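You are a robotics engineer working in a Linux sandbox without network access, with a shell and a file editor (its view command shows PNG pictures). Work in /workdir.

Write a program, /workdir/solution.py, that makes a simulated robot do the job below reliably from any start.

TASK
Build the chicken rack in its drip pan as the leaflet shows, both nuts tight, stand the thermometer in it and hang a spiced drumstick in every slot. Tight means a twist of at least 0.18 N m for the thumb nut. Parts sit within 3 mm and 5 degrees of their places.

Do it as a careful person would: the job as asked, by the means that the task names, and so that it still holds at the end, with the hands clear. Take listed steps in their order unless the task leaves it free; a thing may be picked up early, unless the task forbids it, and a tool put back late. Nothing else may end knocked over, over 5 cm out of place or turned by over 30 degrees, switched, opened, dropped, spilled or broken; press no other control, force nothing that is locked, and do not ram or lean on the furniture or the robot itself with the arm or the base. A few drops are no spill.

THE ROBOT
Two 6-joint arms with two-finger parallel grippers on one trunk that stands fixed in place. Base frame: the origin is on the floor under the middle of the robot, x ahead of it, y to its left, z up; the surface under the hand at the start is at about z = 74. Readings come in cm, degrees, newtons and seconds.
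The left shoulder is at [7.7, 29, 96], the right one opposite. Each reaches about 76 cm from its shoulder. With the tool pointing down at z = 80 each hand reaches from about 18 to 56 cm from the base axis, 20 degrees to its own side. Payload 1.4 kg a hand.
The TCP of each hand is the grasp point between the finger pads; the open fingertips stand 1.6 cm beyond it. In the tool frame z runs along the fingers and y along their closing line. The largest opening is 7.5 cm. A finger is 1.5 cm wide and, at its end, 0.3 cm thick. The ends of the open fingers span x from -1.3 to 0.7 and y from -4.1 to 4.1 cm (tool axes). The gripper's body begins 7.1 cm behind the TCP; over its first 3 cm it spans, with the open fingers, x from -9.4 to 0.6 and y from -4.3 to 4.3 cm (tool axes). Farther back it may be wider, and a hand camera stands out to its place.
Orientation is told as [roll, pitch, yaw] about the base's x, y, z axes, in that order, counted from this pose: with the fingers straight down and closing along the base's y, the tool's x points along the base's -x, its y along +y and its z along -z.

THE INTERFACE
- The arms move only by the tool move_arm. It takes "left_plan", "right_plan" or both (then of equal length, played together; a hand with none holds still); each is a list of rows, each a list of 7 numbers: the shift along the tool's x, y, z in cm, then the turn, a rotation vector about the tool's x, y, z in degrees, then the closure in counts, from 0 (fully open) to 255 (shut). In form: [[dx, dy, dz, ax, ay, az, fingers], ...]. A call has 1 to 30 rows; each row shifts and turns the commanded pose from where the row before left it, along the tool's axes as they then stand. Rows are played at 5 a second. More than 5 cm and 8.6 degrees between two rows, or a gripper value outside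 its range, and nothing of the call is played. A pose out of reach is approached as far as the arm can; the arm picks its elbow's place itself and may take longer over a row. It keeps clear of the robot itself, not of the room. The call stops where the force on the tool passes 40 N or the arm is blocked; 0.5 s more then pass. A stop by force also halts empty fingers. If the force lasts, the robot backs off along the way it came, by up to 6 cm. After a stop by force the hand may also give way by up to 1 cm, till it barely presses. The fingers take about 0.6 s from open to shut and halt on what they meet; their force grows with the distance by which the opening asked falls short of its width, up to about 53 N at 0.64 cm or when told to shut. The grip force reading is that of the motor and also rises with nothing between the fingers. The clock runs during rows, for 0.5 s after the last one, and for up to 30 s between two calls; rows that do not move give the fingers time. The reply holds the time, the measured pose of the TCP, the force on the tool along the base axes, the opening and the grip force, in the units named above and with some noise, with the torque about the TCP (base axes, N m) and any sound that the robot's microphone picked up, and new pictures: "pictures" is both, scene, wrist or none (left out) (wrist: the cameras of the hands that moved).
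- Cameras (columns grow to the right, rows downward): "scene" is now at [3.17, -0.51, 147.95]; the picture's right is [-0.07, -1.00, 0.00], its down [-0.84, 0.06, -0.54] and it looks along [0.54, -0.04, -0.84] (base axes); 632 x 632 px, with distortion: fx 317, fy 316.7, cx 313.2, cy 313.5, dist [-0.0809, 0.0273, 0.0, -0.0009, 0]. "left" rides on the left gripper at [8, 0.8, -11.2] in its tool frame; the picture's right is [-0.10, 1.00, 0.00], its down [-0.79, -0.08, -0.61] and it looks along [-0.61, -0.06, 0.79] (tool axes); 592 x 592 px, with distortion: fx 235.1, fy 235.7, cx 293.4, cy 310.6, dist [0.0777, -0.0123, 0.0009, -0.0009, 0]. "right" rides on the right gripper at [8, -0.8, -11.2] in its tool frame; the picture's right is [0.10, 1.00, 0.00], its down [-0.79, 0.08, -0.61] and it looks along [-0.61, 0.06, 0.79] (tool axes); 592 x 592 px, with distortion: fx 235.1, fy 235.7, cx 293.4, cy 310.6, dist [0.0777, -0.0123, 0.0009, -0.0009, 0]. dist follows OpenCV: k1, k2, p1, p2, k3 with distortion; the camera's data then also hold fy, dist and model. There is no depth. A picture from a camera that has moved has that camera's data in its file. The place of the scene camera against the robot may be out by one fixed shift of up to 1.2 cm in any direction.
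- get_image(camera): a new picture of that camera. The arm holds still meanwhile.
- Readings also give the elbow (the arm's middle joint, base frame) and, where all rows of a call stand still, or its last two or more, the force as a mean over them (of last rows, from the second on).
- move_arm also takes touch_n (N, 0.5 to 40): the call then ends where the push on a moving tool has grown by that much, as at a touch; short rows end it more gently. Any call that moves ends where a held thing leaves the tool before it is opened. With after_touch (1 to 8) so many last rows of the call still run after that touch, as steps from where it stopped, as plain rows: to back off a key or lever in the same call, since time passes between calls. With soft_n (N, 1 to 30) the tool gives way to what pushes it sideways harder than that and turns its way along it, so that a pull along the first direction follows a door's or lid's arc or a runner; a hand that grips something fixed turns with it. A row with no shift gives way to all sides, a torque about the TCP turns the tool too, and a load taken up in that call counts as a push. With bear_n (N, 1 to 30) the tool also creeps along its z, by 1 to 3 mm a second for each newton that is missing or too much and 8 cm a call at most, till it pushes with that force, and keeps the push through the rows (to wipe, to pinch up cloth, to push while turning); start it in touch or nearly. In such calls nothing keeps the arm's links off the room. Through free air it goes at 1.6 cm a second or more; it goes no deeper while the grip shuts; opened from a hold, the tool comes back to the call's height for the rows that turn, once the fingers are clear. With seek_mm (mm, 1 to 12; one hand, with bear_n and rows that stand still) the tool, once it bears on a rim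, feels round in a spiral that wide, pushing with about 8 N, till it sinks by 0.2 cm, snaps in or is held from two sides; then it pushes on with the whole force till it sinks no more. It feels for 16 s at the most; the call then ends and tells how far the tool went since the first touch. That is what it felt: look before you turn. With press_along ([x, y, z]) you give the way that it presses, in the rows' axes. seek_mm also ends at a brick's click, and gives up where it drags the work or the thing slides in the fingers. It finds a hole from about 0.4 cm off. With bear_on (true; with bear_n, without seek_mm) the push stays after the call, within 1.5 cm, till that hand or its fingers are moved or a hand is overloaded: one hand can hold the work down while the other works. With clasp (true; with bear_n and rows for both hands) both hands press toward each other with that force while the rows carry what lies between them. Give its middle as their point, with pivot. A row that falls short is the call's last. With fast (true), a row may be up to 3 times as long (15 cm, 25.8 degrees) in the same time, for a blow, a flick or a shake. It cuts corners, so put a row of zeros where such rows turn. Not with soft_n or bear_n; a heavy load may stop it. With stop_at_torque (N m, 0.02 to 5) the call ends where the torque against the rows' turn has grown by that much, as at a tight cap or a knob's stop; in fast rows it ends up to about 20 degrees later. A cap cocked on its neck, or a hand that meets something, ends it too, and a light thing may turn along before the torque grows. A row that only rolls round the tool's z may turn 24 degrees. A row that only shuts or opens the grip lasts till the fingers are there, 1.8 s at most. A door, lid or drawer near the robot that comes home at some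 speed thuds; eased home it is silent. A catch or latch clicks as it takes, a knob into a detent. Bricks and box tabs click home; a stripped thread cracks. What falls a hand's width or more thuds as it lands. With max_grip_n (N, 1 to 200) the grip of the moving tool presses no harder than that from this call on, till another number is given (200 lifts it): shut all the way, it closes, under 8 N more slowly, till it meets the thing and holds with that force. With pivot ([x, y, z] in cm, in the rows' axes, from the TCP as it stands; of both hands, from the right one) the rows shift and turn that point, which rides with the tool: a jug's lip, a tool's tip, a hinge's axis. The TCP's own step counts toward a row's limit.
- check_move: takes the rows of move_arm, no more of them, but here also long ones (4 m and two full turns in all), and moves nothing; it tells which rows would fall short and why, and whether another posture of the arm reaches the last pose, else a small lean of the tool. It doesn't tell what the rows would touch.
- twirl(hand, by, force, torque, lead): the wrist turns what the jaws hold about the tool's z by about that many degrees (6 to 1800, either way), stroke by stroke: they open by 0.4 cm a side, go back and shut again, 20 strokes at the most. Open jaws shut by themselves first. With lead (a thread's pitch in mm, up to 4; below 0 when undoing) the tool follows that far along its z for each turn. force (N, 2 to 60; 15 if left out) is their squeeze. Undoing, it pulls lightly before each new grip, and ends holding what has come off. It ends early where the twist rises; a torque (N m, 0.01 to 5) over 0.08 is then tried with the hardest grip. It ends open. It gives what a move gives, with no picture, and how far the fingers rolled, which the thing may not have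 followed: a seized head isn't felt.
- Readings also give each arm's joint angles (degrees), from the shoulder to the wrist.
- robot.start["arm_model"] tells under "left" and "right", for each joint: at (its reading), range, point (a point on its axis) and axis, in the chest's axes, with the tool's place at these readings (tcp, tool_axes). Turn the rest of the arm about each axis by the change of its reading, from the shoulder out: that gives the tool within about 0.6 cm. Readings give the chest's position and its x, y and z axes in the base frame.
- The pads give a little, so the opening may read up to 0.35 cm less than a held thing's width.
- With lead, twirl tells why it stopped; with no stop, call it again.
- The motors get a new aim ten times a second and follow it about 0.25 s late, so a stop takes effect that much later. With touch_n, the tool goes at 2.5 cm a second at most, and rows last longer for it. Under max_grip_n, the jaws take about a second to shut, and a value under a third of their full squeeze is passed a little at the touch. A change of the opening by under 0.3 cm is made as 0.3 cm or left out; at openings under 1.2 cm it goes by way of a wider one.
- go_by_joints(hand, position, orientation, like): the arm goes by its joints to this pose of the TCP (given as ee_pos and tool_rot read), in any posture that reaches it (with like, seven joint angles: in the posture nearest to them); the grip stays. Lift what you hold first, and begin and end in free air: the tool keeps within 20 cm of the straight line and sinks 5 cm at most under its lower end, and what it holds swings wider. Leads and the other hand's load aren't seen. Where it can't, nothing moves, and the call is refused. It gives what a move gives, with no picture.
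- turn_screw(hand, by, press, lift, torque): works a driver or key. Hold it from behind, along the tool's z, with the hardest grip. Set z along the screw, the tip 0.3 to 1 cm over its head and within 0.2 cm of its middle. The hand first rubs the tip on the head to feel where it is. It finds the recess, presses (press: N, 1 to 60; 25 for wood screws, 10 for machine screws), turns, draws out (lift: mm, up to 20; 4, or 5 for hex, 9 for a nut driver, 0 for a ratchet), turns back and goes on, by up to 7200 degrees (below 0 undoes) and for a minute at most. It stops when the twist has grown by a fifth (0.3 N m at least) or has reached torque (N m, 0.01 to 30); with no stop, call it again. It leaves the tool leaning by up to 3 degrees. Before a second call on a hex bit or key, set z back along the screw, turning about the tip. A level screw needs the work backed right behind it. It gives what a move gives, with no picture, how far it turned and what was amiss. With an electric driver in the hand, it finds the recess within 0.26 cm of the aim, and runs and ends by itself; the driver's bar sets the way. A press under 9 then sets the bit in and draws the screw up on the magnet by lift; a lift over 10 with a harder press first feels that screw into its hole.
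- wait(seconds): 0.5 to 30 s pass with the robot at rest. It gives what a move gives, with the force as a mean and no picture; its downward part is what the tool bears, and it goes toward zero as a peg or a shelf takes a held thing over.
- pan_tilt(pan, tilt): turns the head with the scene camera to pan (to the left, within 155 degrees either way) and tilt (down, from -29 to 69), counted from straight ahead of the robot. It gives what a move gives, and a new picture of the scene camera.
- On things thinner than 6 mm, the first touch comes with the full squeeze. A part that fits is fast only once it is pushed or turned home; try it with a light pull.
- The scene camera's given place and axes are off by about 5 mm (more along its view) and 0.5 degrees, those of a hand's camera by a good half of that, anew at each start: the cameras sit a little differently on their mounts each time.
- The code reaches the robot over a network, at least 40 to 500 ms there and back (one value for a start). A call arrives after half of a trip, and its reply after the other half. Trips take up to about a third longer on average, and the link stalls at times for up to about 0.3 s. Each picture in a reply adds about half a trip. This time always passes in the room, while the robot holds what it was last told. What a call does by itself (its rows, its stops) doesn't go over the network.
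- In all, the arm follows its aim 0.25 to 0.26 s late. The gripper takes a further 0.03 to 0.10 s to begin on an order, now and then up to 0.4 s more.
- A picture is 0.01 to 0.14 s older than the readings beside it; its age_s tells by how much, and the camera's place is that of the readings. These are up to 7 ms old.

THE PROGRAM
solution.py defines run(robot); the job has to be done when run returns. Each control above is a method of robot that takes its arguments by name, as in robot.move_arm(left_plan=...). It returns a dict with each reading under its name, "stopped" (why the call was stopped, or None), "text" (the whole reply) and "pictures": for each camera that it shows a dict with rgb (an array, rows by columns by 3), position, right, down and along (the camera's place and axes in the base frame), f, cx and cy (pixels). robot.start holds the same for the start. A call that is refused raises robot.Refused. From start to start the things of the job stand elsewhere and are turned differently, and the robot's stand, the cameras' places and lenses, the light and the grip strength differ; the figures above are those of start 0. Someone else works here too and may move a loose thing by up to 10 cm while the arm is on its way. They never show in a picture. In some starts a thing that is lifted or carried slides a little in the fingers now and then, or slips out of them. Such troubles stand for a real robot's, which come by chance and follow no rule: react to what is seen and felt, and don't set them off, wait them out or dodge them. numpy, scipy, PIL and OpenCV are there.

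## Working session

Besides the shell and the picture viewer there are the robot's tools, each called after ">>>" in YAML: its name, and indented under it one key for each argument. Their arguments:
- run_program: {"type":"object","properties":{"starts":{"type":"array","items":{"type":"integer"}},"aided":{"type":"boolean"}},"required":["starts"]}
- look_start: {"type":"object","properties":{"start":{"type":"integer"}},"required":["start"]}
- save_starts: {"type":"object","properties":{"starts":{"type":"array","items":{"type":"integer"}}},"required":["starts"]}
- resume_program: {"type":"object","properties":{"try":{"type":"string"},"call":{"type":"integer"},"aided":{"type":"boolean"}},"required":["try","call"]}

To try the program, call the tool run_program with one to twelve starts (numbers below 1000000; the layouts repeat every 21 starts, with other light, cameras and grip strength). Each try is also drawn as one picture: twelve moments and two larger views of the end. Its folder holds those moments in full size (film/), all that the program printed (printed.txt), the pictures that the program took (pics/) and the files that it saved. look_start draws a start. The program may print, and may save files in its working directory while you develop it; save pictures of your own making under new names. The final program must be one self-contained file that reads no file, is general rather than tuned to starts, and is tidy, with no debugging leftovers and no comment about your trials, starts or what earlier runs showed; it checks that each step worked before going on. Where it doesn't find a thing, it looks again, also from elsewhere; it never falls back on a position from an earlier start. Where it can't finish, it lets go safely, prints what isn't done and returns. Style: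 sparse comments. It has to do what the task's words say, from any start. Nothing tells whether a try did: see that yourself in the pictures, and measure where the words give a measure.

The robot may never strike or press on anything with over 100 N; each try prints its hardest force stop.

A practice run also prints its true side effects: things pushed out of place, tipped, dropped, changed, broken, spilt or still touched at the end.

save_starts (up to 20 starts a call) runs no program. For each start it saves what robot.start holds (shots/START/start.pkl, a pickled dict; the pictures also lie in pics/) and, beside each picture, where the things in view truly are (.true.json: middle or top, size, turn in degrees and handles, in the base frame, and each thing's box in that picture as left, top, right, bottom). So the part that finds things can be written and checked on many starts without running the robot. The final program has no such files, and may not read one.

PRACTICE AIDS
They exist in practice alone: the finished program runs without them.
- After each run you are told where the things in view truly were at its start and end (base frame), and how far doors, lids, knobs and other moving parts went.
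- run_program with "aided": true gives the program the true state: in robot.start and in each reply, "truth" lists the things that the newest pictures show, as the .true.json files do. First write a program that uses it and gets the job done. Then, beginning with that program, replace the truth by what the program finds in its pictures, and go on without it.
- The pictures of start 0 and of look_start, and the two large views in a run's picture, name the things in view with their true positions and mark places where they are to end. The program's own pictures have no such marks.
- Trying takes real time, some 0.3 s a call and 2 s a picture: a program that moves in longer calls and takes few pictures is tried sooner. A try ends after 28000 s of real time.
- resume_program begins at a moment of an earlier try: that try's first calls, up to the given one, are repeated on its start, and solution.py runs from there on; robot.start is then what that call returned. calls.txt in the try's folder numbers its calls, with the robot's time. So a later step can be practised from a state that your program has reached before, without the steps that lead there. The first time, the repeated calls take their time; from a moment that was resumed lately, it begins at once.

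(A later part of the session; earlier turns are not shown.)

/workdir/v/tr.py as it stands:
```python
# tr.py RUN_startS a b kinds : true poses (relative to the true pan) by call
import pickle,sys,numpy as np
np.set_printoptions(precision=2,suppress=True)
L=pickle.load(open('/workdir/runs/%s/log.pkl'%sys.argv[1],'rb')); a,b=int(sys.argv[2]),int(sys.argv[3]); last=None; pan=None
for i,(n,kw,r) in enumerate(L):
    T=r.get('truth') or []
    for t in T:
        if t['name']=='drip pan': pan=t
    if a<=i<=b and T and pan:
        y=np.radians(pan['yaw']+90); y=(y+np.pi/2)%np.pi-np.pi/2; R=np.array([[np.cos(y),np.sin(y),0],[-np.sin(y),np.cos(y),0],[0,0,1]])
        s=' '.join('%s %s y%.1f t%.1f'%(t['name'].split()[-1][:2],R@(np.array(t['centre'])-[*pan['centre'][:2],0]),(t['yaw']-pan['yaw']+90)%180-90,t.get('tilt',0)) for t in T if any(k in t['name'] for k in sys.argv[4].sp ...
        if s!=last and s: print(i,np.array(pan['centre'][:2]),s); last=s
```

```bash
cd /workdir && grep -h "TROUBLE" runs/0{35,36,37,39,45,46,47,48}_start*/dbg.txt | sed -e 's/^[0-9 ]*//' -e 's/\[.*//' | sed -e 's/row [0-9]* ([a-z]* hand)//' | sort | uniq -c | sort -rn | head -40; echo; for f in runs/0{35,36,37,39,45,46,47,48}_start*/dbg.txt; do grep -H "TROUBLE.*left the tool" $f | sed -e 's/the held thing.*measured one//' | cut -c1-170; done
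```

```text
     23 TROUBLE there is no grip on the pan 
     22 TROUBLE stopped in : the held thing left the tool; the commanded pose is now the measured one 
     21 TROUBLE the brace does not sit right 
     13 TROUBLE there is no grip on the upright 
      9 TROUBLE the right arm fell short 
      9 TROUBLE the drumstick did not go into its slot 
      9 TROUBLE the block is not where it was 
      7 TROUBLE the fingers missed the brace 
      6 TROUBLE there is no grip on the nut 
      6 TROUBLE the upright cannot be found 
      5 TROUBLE there is no grip on the brace 
      5 TROUBLE the nut is not where it was 
      5 TROUBLE the brace is not where it was 
      5 TROUBLE the brace did not go in 
      4 TROUBLE the drumstick is not where it was 
      4 TROUBLE no grip on the upright leads to its place 
      3 TROUBLE the upright is not where it was 
      3 TROUBLE the upright has left its place 
      3 TROUBLE the left arm fell short 
      2 TROUBLE the upright did not go in 
      2 TROUBLE that is beyond the reach of the right arm 
      1 TROUBLE the thermometer cannot be found 
      1 TROUBLE the pan is not where it was 
      1 TROUBLE the pan cannot be found 
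      1 TROUBLE the nut cannot be found 
      1 TROUBLE the fingers missed the upright 
      1 TROUBLE the fingers missed the nut 
      1 TROUBLE the drumstick has left its place 
      1 TROUBLE the drumstick does not hang right 
      1 TROUBLE the drumstick cannot be found 
      1 TROUBLE the brace drags the pan along 
      1 TROUBLE that is beyond the reach of the left arm 
      1 TROUBLE no diamond 

runs/035_start72/dbg.txt: 118 TROUBLE stopped in row 8 (left hand):  ['fit_brace2366', 'bring2131', 'shift1552', 'glide1547', 'follow1527', 'play1481', 'call1456']
runs/035_start72/dbg.txt: 233 TROUBLE stopped in row 9 (left hand):  ['fit_rail2418', 'bring2141', 'travel1536', 'follow1527', 'play1481', 'call1456']
runs/035_start72/dbg.txt: 668 TROUBLE stopped in row 13 (right hand):  ['fit_thermometer2565', 'bring2137', 'set_down2075', 'travel1536', 'follow1527', 'play1481', 'call1
runs/036_start85/dbg.txt: 952 TROUBLE stopped in row 12 (left hand):  ['hang_drumstick2598', 'bring2153', 'travel1546', 'follow1537', 'play1491', 'call1466']
runs/036_start88/dbg.txt: 101 TROUBLE stopped in row 9 (left hand):  ['fit_brace2382', 'bring2143', 'shift1562', 'glide1557', 'follow1537', 'play1491', 'call1466']
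runs/037_start105/dbg.txt: 124 TROUBLE stopped in row 13 (left hand):  ['fit_brace2386', 'bring2158', 'travel1548', 'follow1539', 'play1493', 'call1468']
runs/039_start151/dbg.txt: 171 TROUBLE stopped in row 7 (left hand):  ['fit_rail2468', 'bring2173', 'shift1584', 'glide1579', 'follow1558', 'play1512', 'call1487']
runs/039_start152/dbg.txt: 575 TROUBLE stopped in row 7 (right hand):  ['fit_thermometer2618', 'bring2173', 'shift1584', 'glide1579', 'follow1558', 'play1512', 'call1487'
runs/039_start163/dbg.txt: 108 TROUBLE stopped in row 6 (left hand):  ['fit_brace2416', 'bring2185', 'travel1567', 'follow1558', 'play1512', 'call1487']
runs/045_start107/dbg.txt:  35 TROUBLE stopped in row 7 (right hand):  ['fit_upright2398', 'bring2173', 'shift1584', 'glide1579', 'follow1558', 'play1512', 'call1487']
runs/045_start153/dbg.txt:  33 TROUBLE stopped in row 7 (right hand):  ['fit_upright2398', 'bring2173', 'shift1584', 'glide1579', 'follow1558', 'play1512', 'call1487']
runs/045_start88/dbg.txt: 104 TROUBLE stopped in row 9 (left hand):  ['fit_brace2418', 'bring2173', 'shift1584', 'glide1579', 'follow1558', 'play1512', 'call1487']
runs/046_start88/dbg.txt: 215 TROUBLE stopped in row 1 (left hand):  ['fit_brace2435', 'seat2322', 'hover2311', 'settle1602', 'nudge1610', 'follow1558', 'play1512', 'call
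runs/047_start174/dbg.txt: 119 TROUBLE stopped in row 10 (left hand):  ['fit_brace2429', 'bring2189', 'travel1568', 'follow1559', 'play1513', 'call1488']
runs/047_start186/dbg.txt: 419 TROUBLE stopped in row 9 (right hand):  ['fit_upright2406', 'bring2175', 'shift1585', 'glide1580', 'follow1559', 'play1513', 'call1488']
runs/047_start186/dbg.txt: 549 TROUBLE stopped in row 8 (right hand):  ['fit_upright2406', 'bring2175', 'shift1585', 'glide1580', 'follow1559', 'play1513', 'call1488']
runs/047_start88/dbg.txt:  37 TROUBLE stopped in row 6 (right hand):  ['fit_upright2406', 'bring2189', 'travel1568', 'follow1559', 'play1513', 'call1488']
runs/047_start88/dbg.txt: 183 TROUBLE stopped in row 8 (right hand):  ['fit_upright2406', 'bring2189', 'travel1568', 'follow1559', 'play1513', 'call1488']
runs/047_start88/dbg.txt: 589 TROUBLE stopped in row 9 (right hand):  ['fit_upright2406', 'bring2189', 'travel1568', 'follow1559', 'play1513', 'call1488']
runs/048_start107/dbg.txt: 329 TROUBLE stopped in row 6 (right hand):  ['fit_brace2434', 'bring2177', 'shift1585', 'glide1580', 'follow1559', 'play1513', 'call1488']
runs/048_start157/dbg.txt:  88 TROUBLE stopped in row 7 (right hand):  ['fit_upright2411', 'bring2191', 'travel1568', 'follow1559', 'play1513', 'call1488']
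runs/048_start161/dbg.txt: 351 TROUBLE stopped in row 4 (left hand):  ['fit_brace2434', 'bring2181', 'glide1580', 'follow1559', 'play1513', 'call1488']
```

```bash
cd /workdir && v/lg 048_start75 0 900 | awk '/STEP the brace/{n++} n==1' | cut -c1-170 | head -90
```

```text
 205 STEP the brace 449.4 440.4
 205 PLAN brace 0s left w 1.2 2.8 at [49. 43. 76.] q [-17. 46. 97. 15. 84. -13.] to [44. -3. 78.] q [42. 55. 75. 33. 104. 38.] cost 1.5 1.3 5.2
 207 touched 57 [-0.09 -0.16 1.57 -0.22 -0.03 -0.06] [-0.5 -0.6 0.3] 97.0
 208 see l 0.11 | br 0.46 2.80/0.8 [-2.73 -1.93 -0.09]
 210 see l 0.18 | br 0.82 1.65/0.1 [-3. -0.31 -0.09]
 213 see l 0.02 | br 0.46 0.01/0.0 [-2.99 -0.31 -0.09]
 214 jaws (0, 200) 1.13 52.1
 216 see l 0.05 | br 0.87 0.81/2.9 [-2.3 -0.25 0.2]
 218 see l 0.05 | br 0.91 0.11/0.1 [-2.17 -0.12 0.3]
 224 see l 0.09 | br 0.48 0.02/0.7 [-2.11 -0.16 -0.03]
 224 PLAN brace 0s left w 1.2 2.8 at [49. 43. 76.] q [-18. 46. 97. 15. 83. -15.] to [44. -3. 78.] q [42. 54. 75. 33. 104. 38.] cost 1.3 1.3 5.0
 227 see l 0.08 | br 0.51 0.00/0.0 [-2.11 -0.16 -0.03]
 229 see l 0.02 | br 0.48 0.01/0.0 [-2.13 -0.16 -0.03]
 231 see l 0.04 | br 0.45 0.00/0.0 [-2.13 -0.16 -0.03]
 233 settle [0.24 -0.08 0.14] [0.14 0.01 0.13] [0.01 -0. 0.1]
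 234 jaws (0, 200) 1.13 51.6
 236 see l 0.14 | br 0.92 0.50/3.5 [-1.78 -0.11 -0.1]
 241 see lr 0.24 0.10 | pa 0.84 0.08/0.1 | br 0.88 0.52/1.8 [-1.42 -0.25 -0.02]
 243 in [0.1 -0.07 0.19 0.2 -0.48 0.14] [0.5 -0.9 -0.3]
 245 see lr 0.10 0.04 | pa 0.84 0.01/0.0 | br 0.86 0.04/0.2 [-1.32 -0.17 -0.05]
 246 touched 100 [0.34 -0.07 -0.32 -1.15 -1.47 -0.07] [-1.9 2.7 0.] 90.0
 246 in [0.05 0.96 -0.26 1.79 0.01 1.18] [-1.9 2.7 0.]
 248 see lr 0.08 0.04 | pa 0.78 0.02/0.0 | br 0.79 0.04/0.2 [-1.37 -0.03 -0.1]
 249 touched 128 [0.55 -0.01 -0.5 -0.76 -1.95] [-0.7 4. -1.1] 79.0
 251 see lr 0.27 0.02 | pa 0.85 0.04/0.0 | br 0.79 0.00/0.2 [-1.36 -0.02 0.13]
 251 over [0.35 1.05 -0.39 2.29 -0.59 1.52]
 254 see lr 0.06 0.03 | pa 0.84 0.04/0.0 | br 0.76 0.01/0.2 [-1.37 0.06 0.16]
 254 over [0.33 1.02 -0.35 2.39 -0.53 1.57]
 257 see lr 0.03 0.03 | pa 0.83 0.03/0.1 | br 0.79 0.01/0.1 [-1.37 0.04 0.16]
 257 over [0.33 1. -0.36 2.39 -0.61 1.61]
 259 down [-0.07 1.17 -0.72 2.4 0.52 0.87] [-0.7 1.8 0.8] [0. 0. 1.]
 260 deep [-0.11 0.81 -1.03 2.1 0.78 1.65] [-1.8 4.6 -0.4]
 262 see lr 0.06 0.01 | pa 0.83 0.07/0.2 | br 0.78 0.01/0.1 [-1.36 0.04 0.13]
 262 seen [-0.18 0.82 -1.01 2.18 0.95 1.91]
 265 see lr 0.07 0.02 | pa 0.80 0.05/0.1 | br 0.78 0.03/0.4 [-1.37 0.11 0.09]
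 265 over [-0.29 0.95 0.01 2.33 1.4 1.46]
 268 see lr 0.09 0.03 | pa 0.80 0.03/0.1 | br 0.79 0.01/0.1 [-1.35 0.05 0.11]
 268 over [-0.37 0.99 0.02 2.33 1.35 1.43]
 271 see lr 0.04 0.02 | pa 0.75 0.02/0.1 | br 0.74 0.01/0.2 [-1.38 0.1 0.15]
 271 over [-0.29 0.96 0.09 2.31 1.04 1.33]
 273 down [-0.35 1.16 -0.5 2.48 1.02 0.83] [0. 2. 0.5] [0. 0. 1.]
 274 stir [0.09 0.72 -1.12 2.17 -0.03 1.7] [-2. 3.9 -0.4]
 275 deep [0.1 0.85 -1.1 2.26 -0.07 1.3] [-0.3 1.8 -0.9]
 277 see lr 0.10 0.02 | pa 0.81 0.07/0.2 | br 0.80 0.04/1.0 [-1.33 0.09 0.11]
 277 seen [0.08 0.95 -1.33 2.33 -0.99 1.6]
 280 see lr 0.11 0.02 | pa 0.75 0.05/0.1 | br 0.74 0.02/0.4 [-1.37 0.15 0.07]
 280 over [-0.39 1.16 0.04 2.71 1.18 1.25]
 283 see lr 0.05 0.03 | pa 0.81 0.02/0.1 | br 0.76 0.02/0.0 [-1.35 0.01 0.03]
 283 over [-0.37 1.1 0.09 2.54 1.12 1.33]
 286 see lr 0.04 0.03 | pa 0.78 0.03/0.1 | br 0.77 0.01/0.1 [-1.41 0.07 0.07]
 286 over [-0.33 1.07 0.24 2.56 1.16 1.28]
 288 down [-0.25 1.06 -0.45 2.36 0.81 0.82] [0.1 2.6 0.] [0. 0. 1.]
 289 stir [0.34 0.72 -1.24 1.9 -0.56 1.35] [2.5 0.1 -1.2]
 290 deep [0.3 0.74 -1.25 1.94 -0.46 1.2] [-0.4 2.2 -0.5]
 292 see lr 0.11 0.05 | pa 0.83 0.22/0.7 | br 0.78 0.01/0.7 [-1.3 0.07 0.03]
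 292 seen [0.2 0.82 -1.45 2.07 -1.11 2.06]
 295 see lr 0.06 0.04 | pa 0.80 0.01/0.1 | br 0.72 0.11/1.3 [-1.28 0.1 0.15]
 295 over [-0.3 1.06 0.38 3.1 1.82 1.18]
 298 see lr 0.07 0.04 | pa 0.79 0.01/0.0 | br 0.76 0.03/0.1 [-1.27 0.15 0.15]
 298 over [-0.39 1.11 0. 2.38 1.02 1.14]
 301 see lr 0.03 0.03 | pa 0.77 0.05/0.1 | br 0.79 0.01/0.1 [-1.31 0.03 0.09]
 301 over [-0.34 1.07 -0.04 2.52 1.14 1.22]
 303 down [-0.36 1.15 -0.16 2.45 1.08 1.07] [0.7 2.6 3.] [0. 0. 1.]
 304 stir [0.34 0.81 -0.94 2.03 -0.7 1.59] [1.5 -0.7 -1.1]
 305 deep [0.22 0.83 -1.28 2.34 -0.29 1.23] [-1.8 3.8 -0.3]
 307 see lr 0.08 0.03 | pa 0.77 0.09/0.2 | br 0.76 0.04/1.0 [-1.29 0.06 0.07]
 307 seen [0.21 0.9 -1.51 2.37 -1.22 1.63]
 310 see lr 0.06 0.02 | pa 0.76 0.05/0.2 | br 0.77 0.01/0.7 [-1.32 0.17 0.02]
 310 over [-0.34 1.11 0. 2.61 1.14 1.23]
 313 see lr 0.04 0.02 | pa 0.82 0.03/0.1 | br 0.75 0.00/0.0 [-1.32 0.03 0.04]
 313 over [-0.35 1.04 0.11 2.42 1.1 1.31]
 316 see lr 0.03 0.02 | pa 0.76 0.03/0.1 | br 0.73 0.08/0.5 [-1.31 0.03 0.15]
 316 over [-0.34 1.03 0.1 2.33 0.57 1.36]
 318 down [-0.27 1. -0.54 2.36 0.65 0.89] [0.5 2.1 0.3] [0. 0. 1.]
 319 stir [0.22 0.62 -1.3 1.88 -0.45 1.44] [-1.8 2.7 0.1]
 320 deep [0.2 0.63 -1.21 1.77 -0.36 1.31] [0.4 2.2 -2.1]
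 322 see lr 0.10 0.02 | pa 0.82 0.23/0.7 | br 0.75 0.04/0.3 [-1.35 0.13 0.11]
 322 seen [0.11 0.73 -1.2 1.85 0.03 2.2]
 325 see lr 0.05 0.02 | pa 0.77 0.02/0.1 | br 0.79 0.00/0.1 [-1.31 0.19 0.09]
 325 over [-0.24 1.16 0.05 2.32 1.02 1.32]
 328 see lr 0.03 0.02 | pa 0.76 0.07/0.1 | br 0.79 0.01/0.2 [-1.31 0.1 0.09]
 328 over [-0.25 1.15 -0.01 2.44 1.19 1.41]
 331 see lr 0.06 0.02 | pa 0.76 0.05/0.1 | br 0.77 0.00/0.1 [-1.31 0.17 0.14]
 331 over [-0.25 1.11 0.03 2.33 1.13 1.48]
 333 down [-0.22 1.05 -0.44 2.27 0.91 1.] [0. 2.7 0.4] [0. 0. 1.]
 334 stir [0.48 0.74 -1.27 1.93 -0.68 1.47] [0.5 -0.1 -2.2]
 335 deep [0.38 0.77 -1.25 1.95 -0.57 1.34] [0.9 0.6 -2.1]
 337 see lr 0.05 0.02 | pa 0.81 0.18/0.6 | br 0.79 0.02/0.5 [-1.36 0.17 0.05]
 337 seen [0.31 0.82 -1.39 1.93 -1.04 2.]
 340 see lr 0.05 0.03 | pa 0.81 0.02/0.1 | br 0.77 0.02/0.1 [-1.35 0.15 0.11]
```

```bash
cd /workdir && python v/tr.py 048_start75 205 420 upright,brace | cut -c1-200 | awk 'NR<22 || NR%8==0' | head -50; v/lg 048_start75 340 480 | cut -c1-170 | grep -v " see " | head -40;  v/py v/show.py 048_start75 500 241:brace:16 245:brace:16 248:brace:16
```

```text
205 [38.7 -1.9] up [-13.41   0.03  82.6 ] y0.0 t0.0 up [13.41  0.07 82.6 ] y1.0 t0.0 br [ 3.23 45.14 74.6 ] y5.0 t0.0
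207 [38.7 -1.9] up [-13.41   0.03  82.6 ] y0.0 t0.0 up [13.41  0.07 82.6 ] y1.0 t0.0 br [ 6.36 49.85 74.6 ] y6.0 t0.0
214 [38.7 -1.9] up [-13.41   0.03  82.6 ] y0.0 t0.0 up [13.41  0.07 82.6 ] y1.0 t0.0 br [ 6.37 49.75 74.6 ] y6.0 t0.0
215 [38.7 -1.9] up [-13.41   0.03  82.6 ] y0.0 t0.0 up [13.41  0.07 82.6 ] y1.0 t0.0 br [ 6.27 49.75 78.  ] y6.0 t0.0
217 [38.7 -1.9] up [-13.41   0.03  82.6 ] y0.0 t0.0 up [13.41  0.07 82.6 ] y1.0 t0.0 br [ 5.42 45.42 77.8 ] y3.0 t3.0
218 [38.7 -1.9] up [-13.41   0.03  82.6 ] y0.0 t0.0 up [13.41  0.07 82.6 ] y1.0 t0.0 br [ 5.42 45.42 77.8 ] y4.0 t3.0
219 [38.7 -1.9] up [-13.41   0.03  82.6 ] y0.0 t0.0 up [13.41  0.07 82.6 ] y1.0 t0.0 br [ 5.51 45.52 74.9 ] y3.0 t2.0
220 [38.7 -1.9] up [-13.41   0.03  82.6 ] y0.0 t0.0 up [13.41  0.07 82.6 ] y1.0 t0.0 br [ 5.61 45.62 74.7 ] y3.0 t1.0
222 [38.7 -1.9] up [-13.41   0.03  82.6 ] y0.0 t0.0 up [13.41  0.07 82.6 ] y1.0 t0.0 br [ 5.61 45.62 74.6 ] y3.0 t0.0
235 [38.7 -1.9] up [-13.41   0.03  82.6 ] y0.0 t0.0 up [13.41  0.07 82.6 ] y1.0 t0.0 br [ 5.51 45.52 78.1 ] y3.0 t0.0
236 [38.7 -1.9] up [-13.41   0.03  82.6 ] y0.0 t0.0 up [13.41  0.07 82.6 ] y1.0 t0.0 br [ 5.51 45.52 78.2 ] y3.0 t0.0
237 [38.7 -1.9] up [-13.41   0.03  82.6 ] y0.0 t0.0 up [13.41  0.07 82.6 ] y1.0 t0.0 br [12.94 22.06 96.5 ] y8.0 t20.0
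238 [38.7 -1.9] up [-13.41   0.03  82.6 ] y0.0 t0.0 up [13.41  0.07 82.6 ] y1.0 t0.0 br [ 2.61  2.59 81.4 ] y10.0 t9.0
239 [38.7 -1.9] up [-13.41   0.03  82.6 ] y0.0 t0.0 up [13.41  0.07 82.6 ] y1.0 t0.0 br [ 2.61  2.69 81.3 ] y10.0 t9.0
242 [38.7 -1.9] up [-13.41   0.03  82.6 ] y0.0 t0.0 up [13.41  0.07 82.6 ] y1.0 t0.0 br [ 1.04  1.84 81.4 ] y8.0 t12.0
243 [38.7 -1.9] up [-13.41   0.03  82.6 ] y0.0 t0.0 up [13.41  0.07 82.6 ] y1.0 t0.0 br [ 1.03  1.94 81.4 ] y8.0 t12.0
246 [38.7 -1.9] up [-13.41   0.03  82.6 ] y0.0 t0.0 up [13.42 -0.33 82.9 ] y0.0 t3.0 br [ 1.16  1.14 80.9 ] y1.0 t12.0
247 [38.7 -1.9] up [-13.41   0.03  82.6 ] y0.0 t0.0 up [13.42 -0.43 82.9 ] y0.0 t3.0 br [ 1.16  1.14 80.9 ] y1.0 t12.0
249 [38.7 -1.9] up [-13.41  -0.07  82.6 ] y0.0 t0.0 up [13.41  0.07 82.6 ] y0.0 t0.0 br [ 1.65  1.46 78.  ] y2.0 t3.0
252 [38.7 -1.9] up [-13.41  -0.07  82.6 ] y0.0 t0.0 up [13.41 -0.03 82.6 ] y0.0 t0.0 br [ 1.65  1.36 78.  ] y2.0 t3.0
255 [38.7 -1.9] up [-13.41  -0.07  82.6 ] y0.0 t0.0 up [13.41 -0.13 82.6 ] y0.0 t0.0 br [ 1.65  1.36 78.  ] y2.0 t3.0
260 [38.7 -2.1] up [-13.41   0.13  82.6 ] y0.0 t0.0 up [13.41 -0.13 82.6 ] y0.0 t0.0 br [ 1.15  1.34 76.6 ] y2.0 t2.0
269 [38.7 -2.1] up [-13.41   0.13  82.6 ] y-1.0 t0.0 up [13.42 -0.43 82.8 ] y0.0 t2.0 br [ 1.06  1.24 78.1 ] y1.0 t2.0
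284 [38.7 -2.3] up [-13.32   0.    82.6 ] y0.0 t0.0 up [13.43 -0.3  82.8 ] y0.0 t2.0 br [ 1.04  1.26 78.3 ] y1.0 t2.0
302 [38.8 -2.6] up [-13.43  -0.04  82.6 ] y0.0 t0.0 up [13.44 -0.06 82.6 ] y0.0 t0.0 br [ 0.91  1.37 78.  ] y1.0 t2.0
314 [38.8 -2.8] up [-13.34   0.17  82.6 ] y-1.0 t0.0 up [13.46 -0.36 82.7 ] y0.0 t2.0 br [ 0.91  1.37 78.2 ] y1.0 t2.0
329 [38.8 -3.1] up [-13.36  -0.1   82.6 ] y0.0 t0.0 up [13.47  0.01 82.6 ] y0.0 t0.0 br [ 0.97  1.31 78.  ] y2.0 t2.0
341 [38.8 -3.3] up [-13.37   0.    82.6 ] y0.0 t0.0 up [13.48 -0.09 82.6 ] y0.0 t0.0 br [ 1.06  1.42 78.1 ] y1.0 t2.0
353 [38.9 -3.6] up [-13.4   -0.03  82.6 ] y0.0 t0.0 up [13.41 -0.07 82.6 ] y0.0 t0.0 br [ 1.45  1.29 76.6 ] y2.0 t2.0
363 [38.9 -3.6] up [-13.4   -0.03  82.6 ] y0.0 t0.0 up [13.41 -0.07 82.6 ] y0.0 t0.0 br [ 1.86  4.56 81.2 ] y15.0 t10.0
385 [38.9 -3.6] up [-13.4   -0.03  82.6 ] y0.0 t0.0 up [13.41 -0.07 82.6 ] y0.0 t0.0 br [-2.61 45.02 74.6 ] y-1.0 t0.0
396 [38.9 -3.6] up [-13.5   -0.04  82.6 ] y0.0 t0.0 up [13.41 -0.07 82.6 ] y0.0 t0.0 br [-0.39  1.56 81.3 ] y8.0 t13.0
 340 over [-0.19 1.01 -0.05 2.45 0.41 1.29]
 343 over [-0.18 1. -0.07 2.52 0.4 1.34]
 346 over [-0.16 1.01 -0.07 2.48 0.37 1.32]
 348 down [-0.17 1.08 -0.46 2.52 0.74 1.06] [-0.7 2.8 0.3] [0. 0. 1.]
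 349 stir [0.37 0.47 -1.18 1.37 -0.72 1.88] [2.9 0.5 -1.]
 350 deep [0.33 0.6 -1.23 1.59 -0.54 1.48] [-1.7 5.4 0.3]
 352 seen [0.28 0.68 -1.36 1.56 -0.91 2.3]
 352 TROUBLE the brace did not go in ['fit_brace2447', 'seat2349']
 357 STEP the brace 523.9 751.3
 375 PLAN brace 0s left w 1.2 2.8 at [45. 40. 76.] q [-18. 37. 117. -2. 77. -22.] to [44. -5. 77.] q [45. 52. 81. 21. 108. 34.] cost 1.5 2.3 6.1
 385 jaws (0, 200) 1.1 51.7
 394 in [0.09 0.01 0.15 -0.2 -0. 0.41] [-0.7 -0.6 -0.3]
 397 in [0.08 -0.03 -0.13 0.11 -0.39 0.21] [-1.7 2.3 -0.9]
 402 over [0.04 -0.05 -0.12 -0.22 -0.13 0.04]
 403 down [0.06 -0.03 -0.5 -0.16 -0.2 -0.08] [0.9 -0.3 0.1] [0. 0. 1.]
 404 deep [0.05 -0.05 -1.09 -0.13 -0.16 0.] [0.9 0.6 0.2]
 406 seen [-0. -0.01 -1.15 -0.05 -0.33 0.13]
 407 jaws (0, 3) 1.19 6.7
 421 choose [0.8 0.43 0.67 0.67 0.29 0.53 0.42 0.44 0.67 0.45 0.53 0.36 0.66 0.45 0.29 0.45 0.53 0.81]
 421 left [-0. -0.07 -0.02] [-0. -0.08 -0.04]
 424 STEP the brace 910.3 904.8
 424 PLAN brace 1s left w 1.2 2.8 at [44. -5. 77.] q [45. 53. 80. 22. 108. 34.] to [44. -5. 77.] q [45. 53. 81. 21. 108. 34.] cost 0.9 1.0 4.0
 436 jaws (0, 200) 1.1 52.5
 442 FORCED
 445 over [0.01 -0.04 0.29 0.08 -0.19 -0.2]
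 446 down [-0. -0.08 -0.55 -0.09 -0.03 0.11] [0.3 1.4 0.1] [0. 0. 1.]
 447 deep [0.03 -0. -1.17 -0.07 -0.08 0.01] [0.2 -0.2 -0.2]
 449 seen [0.01 -0.03 -1.28 -0.02 -0.15 0.11]
 450 jaws (0, 3) 1.19 6.0
 464 choose [0.85 0.54 0.75 0.54 0.7 0.52 0.4 0.44 0.36 0.6 0.75 0.35 0.71 0.46 0.33 0.5 0.47 0.69]
 464 left [-0.01 -0.08 -0.02] [-0.01 -0.1 -0.05]
 468 STEP the brace 1009.2 1001.7
 468 PLAN brace 1s left w 1.2 2.8 at [44. -5. 77.] q [45. 53. 80. 22. 108. 34.] to [44. -5. 77.] q [45. 53. 80. 21. 108. 34.] cost 0.9 1.0 4.0
 479 settle [-0.14 0.01 0.3] [0.08 -0.16 0.14] [-0.01 -0.05 0.12]
 480 jaws (0, 200) 1.13 51.6
```

View /workdir/v/a.png

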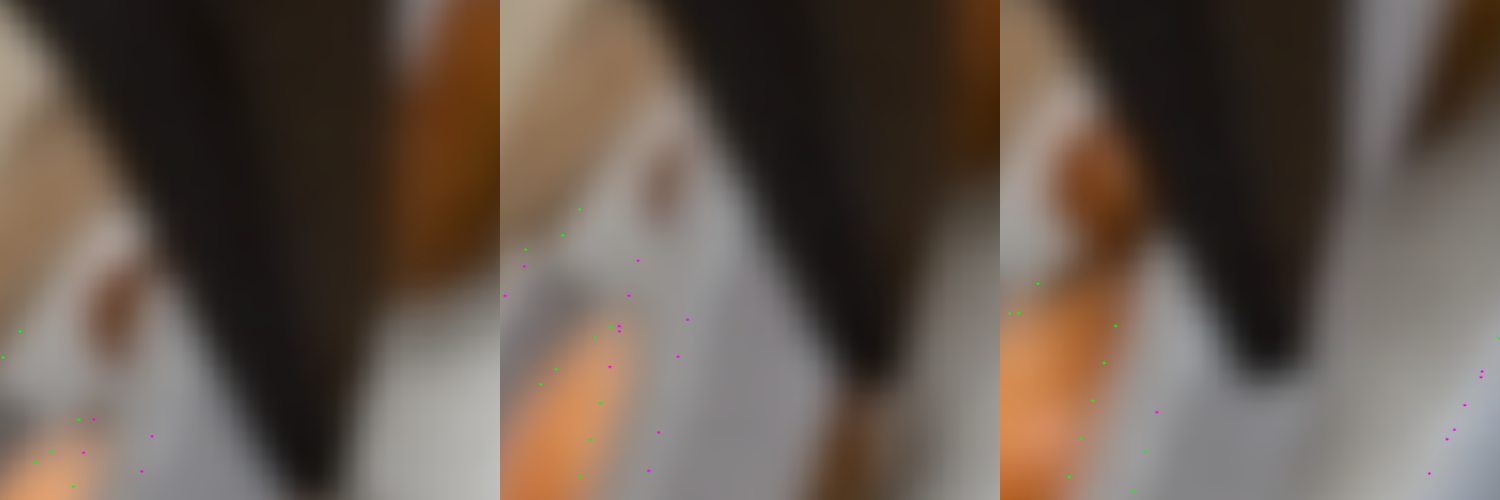

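```bash
cd /workdir && v/py v/show.py 048_start75 600 210:brace:290 213:brace:290 231:brace:290 236:brace:290 241:brace:290 245:brace:290; cat src/f_world.py | sed -n 1,484p
```

```text
# ---------------------------------------------------------------- what is known of the room

PLAY_SD = np.array([0.06, 0.06, 0.07, 0.12, 0.12, 0.1])
SLACK = np.array([0.15, 0.08, 0.06, 0.07, 0.1, 0.08])
ARM_ERRORS = {
    'offset': (0, [1.0, 1.0, 1.0, 1.8, 1.8, 1.8]),
    'play': (0, PLAY_SD),
    'slack': (SLACK, 0.7 * SLACK),
    'sag': ([0, 0.04, 0.05, 0.5, 0.5, 0], [0, 0.04, 0.05, 0.3, 0.3, 0]),
    'base': (0, [0.5, 0.5, 0.4, 0.6, 0.6, 0.1]),
    'mount': (0, [0.2, 0.2, 0.35, 0.25, 0.25, 0.25]),
}
HEAD_SD = np.array([0.6, 0.6, 0.9, 0.5, 0.5, 0.5])
SEEN, SURE = 0.45, 0.75
FAINT = {'block': 0.6}
PAD = 0.8 * Z
ROUND = ('nut', 'thermometer', 'drumstick')
MASS = {'pan': 0, 'upright': 0.15, 'brace': 0.1, 'rail': 0.4, 'drumstick': 0.08, 'thermometer': 0.03, 'nut': 0.01,
        'block': 0.08}
BALANCE = {'upright': 4.5, 'drumstick': -1.9, 'thermometer': 3.3}


def twist(x):
    return pose(x[:3], turn(x[3:]))


def twist_of(T):
    return np.r_[T[:3, 3], turn_of(T)]


def adjoint(T):
    A = np.zeros((6, 6))
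    A[:3, :3] = A[3:, 3:] = T[:3, :3]
    A[:3, 3:] = np.radians(np.cross(T[:3, 3], T[:3, :3].T).T)
    return A


def tool_pose(reply, hand):
    return pose(reply[hand + '_ee_pos'], rolled(*reply[hand + '_tool_rot']) @ DOWN)


def lying(shift, spin):
    return np.array([shift, shift, 0.02, 0.05, 0.05, spin])


def whole(thing, apart):
    """The pan for a part that sits in it, unless that part is to be taken by itself."""
    return thing.parent if isinstance(thing.parent, Thing) and thing not in apart else thing


class Thing:
    def __init__(self, kind, slot):
        self.kind, self.shape, self.slot = kind, SHAPES[kind], slot
        self.local = np.eye(4)
        self.parent = None
        self.known = self.lost = self.done = False
        self.free = np.ones(6)


class Match:
    """The edge points of one thing in one picture."""

    def __init__(self, thing, shape, points, relative, J):
        self.thing, self.shape, self.points, self.relative, self.J = thing, shape, points, relative, J
        self.share = self.firm = 0.0

    def linearise(self, view, x):
        M = self.relative @ twist(x)
        P = apply(M, self.points[:, :3])
        self.uv, D = view.slope(P)
        D = D @ M[:3, :3]
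        piece = np.einsum('nij,nj->ni', D, self.points[:, 3:6])
        normal = unit(piece[:, ::-1] * [1, -1])
        outward = np.einsum('nij,nj->ni', D, self.points[:, 6:9])
        self.normal = normal * np.where((normal * outward).sum(1) < 0, -1, 1)[:, None]
        self.length = np.minimum(np.linalg.norm(piece, axis=1) / 4, 1)
        self.flow = np.concatenate([D, np.radians(np.cross(self.points[:, None, :3], D))], 2)
        self.A = np.einsum('ni,nij->nj', self.normal, self.flow)
        self.noise = np.hypot(0.6, self.shape.rough * view.f[0] / P[:, 2])

    def spread(self, cov):
        return np.sqrt(np.maximum(np.einsum('ni,ij,nj->n', self.A, cov, self.A), 0))

    def measure(self, view, reach):
        """Normal equations for the pose; a common outward bias of the edges is left free."""
        reach = np.maximum(reach, 2.5 * self.noise)
        offset, clear = view.find_edges(self.uv, self.normal, self.points[:, 9], reach)
        scale = np.maximum(self.noise, reach / 3)
        weight = self.length * clear / (1 + (offset / scale / 1.5) ** 2) ** 2 / (1.3 * scale) ** 2
        self.good = (abs(offset) < 1.8 * self.noise) & (clear > 0.2)
        ways = self.length[:, None] * (self.normal @ circle(16)[:8, :2].T) ** 2
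        self.share = self.length @ self.good / self.length.sum()
        self.firm = min(self.share, 0.1 + ((self.good @ ways + 0.7) / (ways.sum(0) + 0.7)).min())
        A = np.c_[self.A, 0.7 * self.noise]
        H, g = A.T @ (weight[:, None] * A), A.T @ (weight * offset)
        k = H[:6, 6] / (H[6, 6] + 1)
        return H[:6, :6] - np.outer(k, H[6, :6]), g[:6] - k * g[6]


class World:
    """One Kalman filter over the errors of the arms and cameras and the poses of all things."""

    def __init__(self, start):
        self.size = 0
        self.rng = np.random.default_rng(0)
        self.slots = {(h, part): self.reserve() for h in HANDS for part in ARM_ERRORS}
        self.slots['head'] = self.reserve()
        counts = {'upright': 2, 'nut': 2, 'board': 2, 'drumstick': 2 * len(SLOTS)}
        self.things = [Thing(kind, self.reserve()) for kind in SHAPES for _ in range(counts.get(kind, 1))]
        self.x = np.zeros(self.size)
        sd = np.zeros(self.size)
        sd[self.slots['head']] = HEAD_SD
        self.q, self.told, self.width, self.mount = {}, {}, {}, {}
        self.side = {h: np.zeros(6) for h in HANDS}
        for h in HANDS:
            for part, prior in ARM_ERRORS.items():
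                self.x[self.slots[h, part]], sd[self.slots[h, part]] = prior
        self.P = np.diag(sd ** 2)
        self.read(start)
        self.aim, self.adrift = dict(self.told), set()
        self.head = camera_pose(start['pictures']['scene'])
        for h in HANDS:
            self.mount[h] = inv(self.told[h]) @ camera_pose(start['pictures'][h])

    def reserve(self):
        self.size += 6
        return slice(self.size - 6, self.size)

    def all(self, kind):
        return [t for t in self.things if t.kind == kind]

    def one(self, kind):
        return self.all(kind)[0]

    def held(self, hand):
        return next((t for t in self.things if t.known and t.parent == hand), None)

    def read(self, reply):
        for h in HANDS:
            self.note(h, tool_pose(reply, h), np.delete(np.array(reply[h + '_joint angles'], float), 2), 0.3)
            self.width[h] = float(reply[h + '_width'])

    def note(self, hand, T, q, weight):
        """Takes in the tool's pose as read, with joint angles that count by the given weight."""
        F, trust = forward(hand, q), np.array([4, 4, 4, 1, 1, 1])
        J = jacobian(hand, q, F[:3, 3]) * trust[:, None]
        q = q + np.linalg.solve(J.T @ J + weight * np.eye(6), J.T @ (gap(F, T) * trust))
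        if hand in self.q:
            moved = np.maximum(abs(q - self.q[hand]) - 0.06, 0)
            self.shake(hand, moved / 3 + moved.max() / 15)
            self.side[hand] = np.clip(self.side[hand] + (q - self.q[hand]) / (SLACK + 0.05), -1, 1)
        self.q[hand], self.told[hand] = q, T

    def shake(self, hand, amount):
        keep, i = np.exp(-amount * np.ones(6)), self.slots[hand, 'play']
        self.x[i] *= keep
        self.P[i] *= keep[:, None]
        self.P[:, i] *= keep
        self.P[i, i] += np.diag((1 - keep ** 2) * PLAY_SD ** 2)

    def torque(self, hand, q):
        load = self.held(hand)
        return weight_torque(hand, q) + (MASS[load.kind] * self.burden(hand, q) if load else 0)

    def burden(self, hand, q):
        """The joints' torques for each kilogram of what the hand holds."""
        load = self.held(hand)
        if not load:
            return np.zeros(6)
        return force_torque(hand, q, -9.81 * Z, apply(load.local, BALANCE.get(load.kind, 0) * Z))

    def error(self, hand, part):
        return self.x[self.slots[hand, part]]

    def joint_error(self, hand, q, side=None):
        return (self.error(hand, 'offset') + self.error(hand, 'play') + self.error(hand, 'sag') * self.torque(hand, q)
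                - self.error(hand, 'slack') * (self.side[hand] if side is None else side))

    def base(self, hand):
        return pose(shoulder(hand)) @ twist(self.error(hand, 'base')) @ pose(-shoulder(hand))

    def joints(self, hand):
        return self.q[hand] + self.joint_error(hand, self.q[hand])

    def frame(self, what):
        """The pose of a thing, a hand or the room, and how it hangs on the state."""
        if isinstance(what, Thing):
            return self.attached(self.frame(what.parent), what.local, what.slot)
        J = np.zeros((6, self.size))
        if what is None:
            return np.eye(4), J
        q = self.joints(what)
        T = forward(what, q)
        own = np.kron(np.eye(2), T[:3, :3].T) @ jacobian(what, q, T[:3, 3])
        J[:, self.slots[what, 'offset']] = J[:, self.slots[what, 'play']] = own
        J[:, self.slots[what, 'sag']] = own * self.torque(what, q)
        J[:, self.slots[what, 'slack']] = -own * self.side[what]
        J[:, self.slots[what, 'base']] = adjoint(inv(T) @ pose(shoulder(what)))
        return self.base(what) @ T, J

    @staticmethod
    def attached(frame, local, slot):
        J = adjoint(inv(local)) @ frame[1]
        J[:, slot] += np.eye(6)
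        return frame[0] @ local, J

    def camera(self, name):
        if name == 'scene':
            i = self.slots['head']
            return self.attached(self.frame(None), self.head @ twist(self.x[i]), i)
        i = self.slots[name, 'mount']
        return self.attached(self.frame(name), self.mount[name] @ twist(self.x[i]), i)

    def pose(self, what):
        if isinstance(what, Thing):
            return self.pose(what.parent) @ what.local
        return np.eye(4) if what is None else self.base(what) @ forward(what, self.joints(what))

    def relative(self, thing, to):
        (T, J), (B, K) = self.frame(thing), self.frame(to)
        return inv(B) @ T, J - adjoint(inv(T) @ B) @ K

    def put(self, thing, T, sd, parent=None):
        thing.local, thing.parent, thing.known, thing.free = inv(self.pose(parent)) @ T, parent, True, np.ones(6)
        self.P[thing.slot] = 0
        self.P[:, thing.slot] = 0
        self.loosen(thing, sd)

    def loosen(self, thing, sd, axes=np.eye(3), about=None):
        """Adds doubt along and about the given axes, which stand at the thing's origin or at a given point."""
        T = self.pose(thing)
        A = adjoint(inv(T) @ pose(T[:3, 3] if about is None else about, axes)) * np.outer(thing.free, sd)
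        self.P[thing.slot, thing.slot] += A @ A.T

    def hand_over(self, thing, parent):
        local, J = self.relative(thing, parent)
        self.P[thing.slot] = J @ self.P
        self.P[:, thing.slot] = self.P @ J.T
        thing.local, thing.parent = local, parent

    def respin(self, thing, spin):
        """Turns the frame of a thing that looks the same after that turn."""
        A = adjoint(inv(spin))
        self.P[thing.slot] = A @ self.P[thing.slot]
        self.P[:, thing.slot] = self.P[:, thing.slot] @ A.T
        thing.local = thing.local @ spin

    def assume(self, thing, miss, sd):
        """Takes it as measured that miss(the thing's pose in its parent) is zero."""
        r = np.asarray(miss(thing.local), float)
        J = np.zeros((len(r), self.size))
        J[:, thing.slot] = np.array([miss(thing.local @ twist(1e-3 * e)) - r for e in np.eye(6)]).T * 1e3
        K = self.P @ J.T @ np.linalg.inv(J @ self.P @ J.T + np.diag(np.square(sd)))
        self.correct(-K @ r, K @ J @ self.P)

    def correct(self, change, gained):
        self.P -= (gained + gained.T) / 2
        self.x += change
        for t in self.things:
            t.local = t.local @ twist(change[t.slot])

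    def state(self):
        return self.x.copy(), self.P.copy(), [t.local for t in self.things]

    def restore(self, state):
        self.x[:], self.P[:] = state[:2]
        for t, local in zip(self.things, state[2]):
            t.local = local

    def unsettle(self, thing, size, jump=0.0):
        """Allows for a slide of about that size in the fingers or on the ground, from a random start."""
        T, sd = pose(self.pose(thing)[:3, 3]), lying(1, min(40 / thing.shape.extent, 12)) * [1, 1, 0, 0, 0, 1]
        if thing.parent in HANDS:
            T, sd = self.pose(thing.parent) @ pose(PAD), np.array([1, 0.15, 1, 2, 12, 2])
            sd[3:] *= 2.5 if thing.kind in ROUND else 1
        elif thing.parent:
            sd = np.array([1, 1, 1, 4, 4, 4])
        own = inv(self.pose(thing)) @ T
        slide = own @ twist(self.rng.normal(size=6) * sd * jump) @ inv(own)
        thing.local = thing.local @ twist(thing.free * twist_of(slide))
        self.loosen(thing, sd * size, T[:3, :3], T[:3, 3])

    def overlap(self, thing):
        """How deep the edges of a thing, or the core of one without edges, lie in other things."""
        P = apply(self.pose(thing), (thing.shape.edges if len(thing.shape.edges) else thing.shape.balls)[:, :3])
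        others = [t for t in self.things if t.known and thing not in (t, t.parent)]
        return -min(t.shape.distance(apply(inv(self.pose(t)), P), np.zeros(len(P))).min(initial=0) for t in others)

    def match(self, views, things, skip=(), search=True):
        """Fits what is in sight to the pictures; gives the edges found and sought, for wholes and for the things."""
        sums = collections.defaultdict(lambda: np.zeros(2))
        for view in views:
            for m in self.then(view).see(view, skip, search):
                shares = np.array([m.firm, FAINT.get(m.thing.kind, 1)])
                sums[whole(m.thing, things)] += math.sqrt(m.length.sum()) * shares
        return sums

    def follow(self, views, things, tries=(0.1, 0.1, 0.2, 0.2, 0.3, 0.3, 0.5, 0.5, 0.8, 0.8)):
        """Gives the share of edges found for what is in sight; the given things are sought nearby if they fit badly."""
        for thing in things:
            self.unsettle(thing, 0.02)
        before = self.state()
        seen = {t: found / sought for t, (found, sought) in self.match(views, things).items() if sought > 2.5}
        doubtful = [t for t in things if seen.get(t, 1) < SURE]
        if doubtful:
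            self.restore(before)
            self.match(views, things, [t for t in self.things if t in doubtful or t.parent in doubtful])
        for thing in doubtful:
            before, first = self.state(), thing.local
            others = [t for t in self.things if whole(t, doubtful) is not thing]
            found, shown = self.match(views, doubtful, others)[thing] + [0, 1e-9]
            best, sunk = (found / shown + 0.06, self.state()), self.overlap(thing) + 0.05
            for k, size in enumerate(tries):
                if best[0] < SURE + 0.04:
                    self.restore(before)
                    self.unsettle(thing, size, size * (k % 2))
                    self.match(views[::-1 if k % 2 else 1], doubtful, others)
                    state, slide = self.state(), norm(gap(first, thing.local, apply(inv(first), PAD))[:3])
                    found, sought = self.match(views, doubtful, others, False)[thing]
                    score = (found + 0.2 * max(shown - sought, 0)) / max(shown, sought, 2.5)
                    score -= 0.05 * (size + min(slide, 2) * (thing.parent in HANDS))
                    score -= 0.7 * max(self.overlap(thing) - sunk, 0)
                    if score > max(best[0], SEEN):
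                        best = score, state
            self.restore(best[1])
            seen[thing] = best[0]
        return seen

    def choose(self, views, thing, poses, bonus):
        """Gives a thing the one of several poses that fits best, the first with a bonus; tells its score and number."""
        before, others, results = self.state(), [t for t in self.things if t is not thing], []
        for k, T in enumerate(poses):
            self.restore(before)
            self.put(thing, T, np.array([0.05, 0.15, 0.08, 1, 0.3, 0.7]), thing.parent)
            found, sought = self.match(views, [thing], others)[thing]
            results.append((found / max(sought, 2.5), k, self.state()))
        say('  choose', np.array([r[0] for r in results]))  # DEV
        score, k, state = max(results, key=lambda result: result[0] + bonus * (result[1] == 0))
        self.restore(state)
        return score, k

    def then(self, view):
        """The same room, with the arms as they stood for that picture."""
        past = copy.copy(self)
        past.q, past.side, past.width, past.head = view.readings
        return past

    def view(self, camera, picture):
        view = View(camera, picture)
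        if camera == 'scene':
            self.head = view.told
        else:
            self.note(camera, view.told @ inv(self.mount[camera]), self.q[camera], 0.1)
        view.readings = dict(self.q), dict(self.side), dict(self.width), self.head
        return view

    def hidden(self, camera, eye, P, but=None):
        out = self.behind_robot(camera, eye, P)
        for t in self.things:
            if t.known and t is not but:
                B = inv(self.pose(t))
                out |= t.shape.hides(apply(B, eye), apply(B, P))
        return out

    def behind_robot(self, camera, eye, P):
        out = STAND.hides(eye, P, 1.0 * (camera == 'scene'))
        for h in HANDS:
            T, (_, points, axes) = self.pose(h), chain(h, self.joints(h))
            grow = 0.1 if h == camera else 0.4
            out |= gripper_shape(round(self.width[h], 1)).hides(apply(inv(T), eye), apply(inv(T), P), grow)
            if h != camera:
                balls, D = arm_balls(h, points, axes) - eye, P - eye
                t = np.clip(balls @ D.T / (D * D).sum(1), 0, 1)
                out |= (np.linalg.norm(t[..., None] * D - balls[:, None], axis=2) < ARM_RADII[:, None]).any(0)
        return out

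    def matches(self, view, skip):
        C, K = self.camera(view.camera)
        found = []
        for t in self.things:
            if t.known and t not in skip and (t.kind != 'table' or view.camera == 'scene'):
                T, J = self.frame(t)
                M = inv(C) @ T
                E = t.shape.outline(inv(M)[:3, 3])
                E = E[view.inside(apply(M, E[:, :3]))]
                ends = view.project(apply(M, E[:, :3] + E[:, 3:6])) - view.project(apply(M, E[:, :3]))
                share = np.clip(np.linalg.norm(ends, axis=1) / 2.5, 1e-3, 1)
                E[:, 3:6] /= share[:, None]
                E = E[np.diff(np.floor(np.cumsum(share)), prepend=0) > 0]
                found.append(Match(t, t.shape, E, M, J - adjoint(inv(M)) @ K))
        if not found:
            return []
        hidden = self.hidden(view.camera, C[:3, 3], np.vstack([apply(C @ m.relative, m.points[:, :3]) for m in found]))
        for m, mask in zip(found, np.split(hidden, np.cumsum([len(m.points) for m in found]))):
            m.points = m.points[~mask]
        return [m for m in found if len(m.points) >= 8]

    def see_fingers(self, view):
        """Learns from the open fingers in the picture how a hand's camera sits on its mount."""
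        hand, i = view.camera, self.slots[view.camera, 'mount']
        mount, shape = self.mount[hand] @ twist(self.x[i]), gripper_shape(OPEN)
        J = np.zeros((6, self.size))
        J[:, i] = -adjoint(mount)
        match = Match(None, shape, np.c_[shape.edges[:, :9], shape.edges[:, 12]], inv(mount), J)
        self.fit(view, [match], 0.6)
        return match.firm

    def see(self, view, skip=(), search=True):
        matches = self.matches(view, skip)
        if matches:
            self.fit(view, matches, 0.4, search)
        return matches

    def fit(self, view, matches, enough, search=True):
        J = np.vstack([m.J for m in matches])
        jitter = []
        for m in matches:
            P = m.points[:, :3]
            shift = 0.3 * m.shape.rough + 0.15 * norm(apply(m.relative, P.mean(0))) / view.f[0]
            A = adjoint(pose(P.mean(0))) * np.repeat([shift, math.degrees(shift / (norm(P.std(0)) + 0.5))], 3)
            jitter.append(A @ A.T)
        S = J @ self.P @ J.T + block_diag(*jitter)
        blocks = [slice(6 * k, 6 * k + 6) for k in range(len(matches))]
        x, eye = np.zeros(len(S)), np.eye(len(S))

        def solve(x, reach, use):
            H, g = np.zeros_like(S), np.zeros(len(S))
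            for m, i in zip(matches, blocks):
                m.linearise(view, x[i])
                own, pull = m.measure(view, np.full(len(m.points), reach))
                if use(m):
                    H[i, i], g[i] = own, pull + own @ x[i]
            cov = np.linalg.solve(eye + S @ H, S)
            return cov @ g, cov, H

        # First the errors that shift the whole picture, then those of single things.
        x = self.search(view, matches, blocks, x, S) if search else x
        own = {m: self.P[m.thing.slot, m.thing.slot] if m.thing else S for m in matches}
        steady = [m for m in matches if not search or np.mean(m.spread(own[m])) < 3] or matches
        for reach in (6, 4, 3):
            x, cov, _ = solve(x, reach, lambda m: m in steady and (reach > 3 or m.share > 0.25))
        for m, i in zip(matches, blocks):
            if m not in steady:
                x = self.search(view, [m], [i], x, cov)
        for reach in (4, 3, 2.2):
            x, _, _ = solve(x, reach, lambda m: True)
        for reach in (2, 1.8):
            x, _, H = solve(x, reach, lambda m: m.firm > enough)
        if sum(m.length.sum() * (m.share - enough) for m in matches) > 0:
            G = self.P @ J.T
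            self.correct(G @ np.linalg.solve(S, x), G @ np.linalg.solve(eye + H @ S, H) @ G.T)
        else:
            for m in matches:
                m.firm = min(m.firm, enough)

    def search(self, view, matches, blocks, start, cov):
        """A random search, narrowing round by round, for the likely errors that lay the edges on the picture's."""
        values, vectors = np.linalg.eigh((cov + cov.T) / 2)
        root = vectors * np.sqrt(np.maximum(values, 0))
        for m, i in zip(matches, blocks):
            m.linearise(view, start[i])
        flow = np.vstack([m.flow @ root[i] for m, i in zip(matches, blocks)])
        pick = self.rng.permutation(len(flow))[:350]
        uv, normal, length, look = (np.concatenate(v)[pick] for v in zip(
            *[(m.uv, m.normal, m.length, m.points[:, 9]) for m in matches]))
        _, sizes, ways = np.linalg.svd(np.einsum('ni,nij->nj', normal, flow[pick]), full_matrices=False)
        sizes = sizes[:8] / math.sqrt(len(pick))
        sizes = sizes[sizes > 0.6]
        if not len(sizes):
            return start
        ways = ways[:len(sizes)]
        flow = (flow[pick] @ ways.T).reshape(-1, len(sizes))
        weights = (field_weights(normal, look) * (length / length.sum())[:, None]).astype(np.float32).ravel()
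        best = np.zeros((1, len(sizes)))
        for blur, step in ((5, 99), (5, 6), (2.5, 4), (2.5, 2), (1.2, 1.5), (1.2, 0.7)):
            blur = min(blur, 5 if sizes[0] > 5 else 2.5 if sizes[0] > 2 else 1.2)
            steps = self.rng.normal(size=(400, len(sizes))) * np.minimum(1.2, step / sizes / math.sqrt(len(sizes)))
            tries = np.r_[best, best[self.rng.integers(len(best), size=400)] + steps]
            seen = view.at(view.edge_field(blur), uv + (tries @ flow.T).reshape(len(tries), -1, 2))
            score = seen.reshape(len(tries), -1) @ weights - 0.004 * (tries ** 2).sum(1)
            best = tries[np.argsort(-score)[:12]]
        return start + root @ ways.T @ best[0]
```

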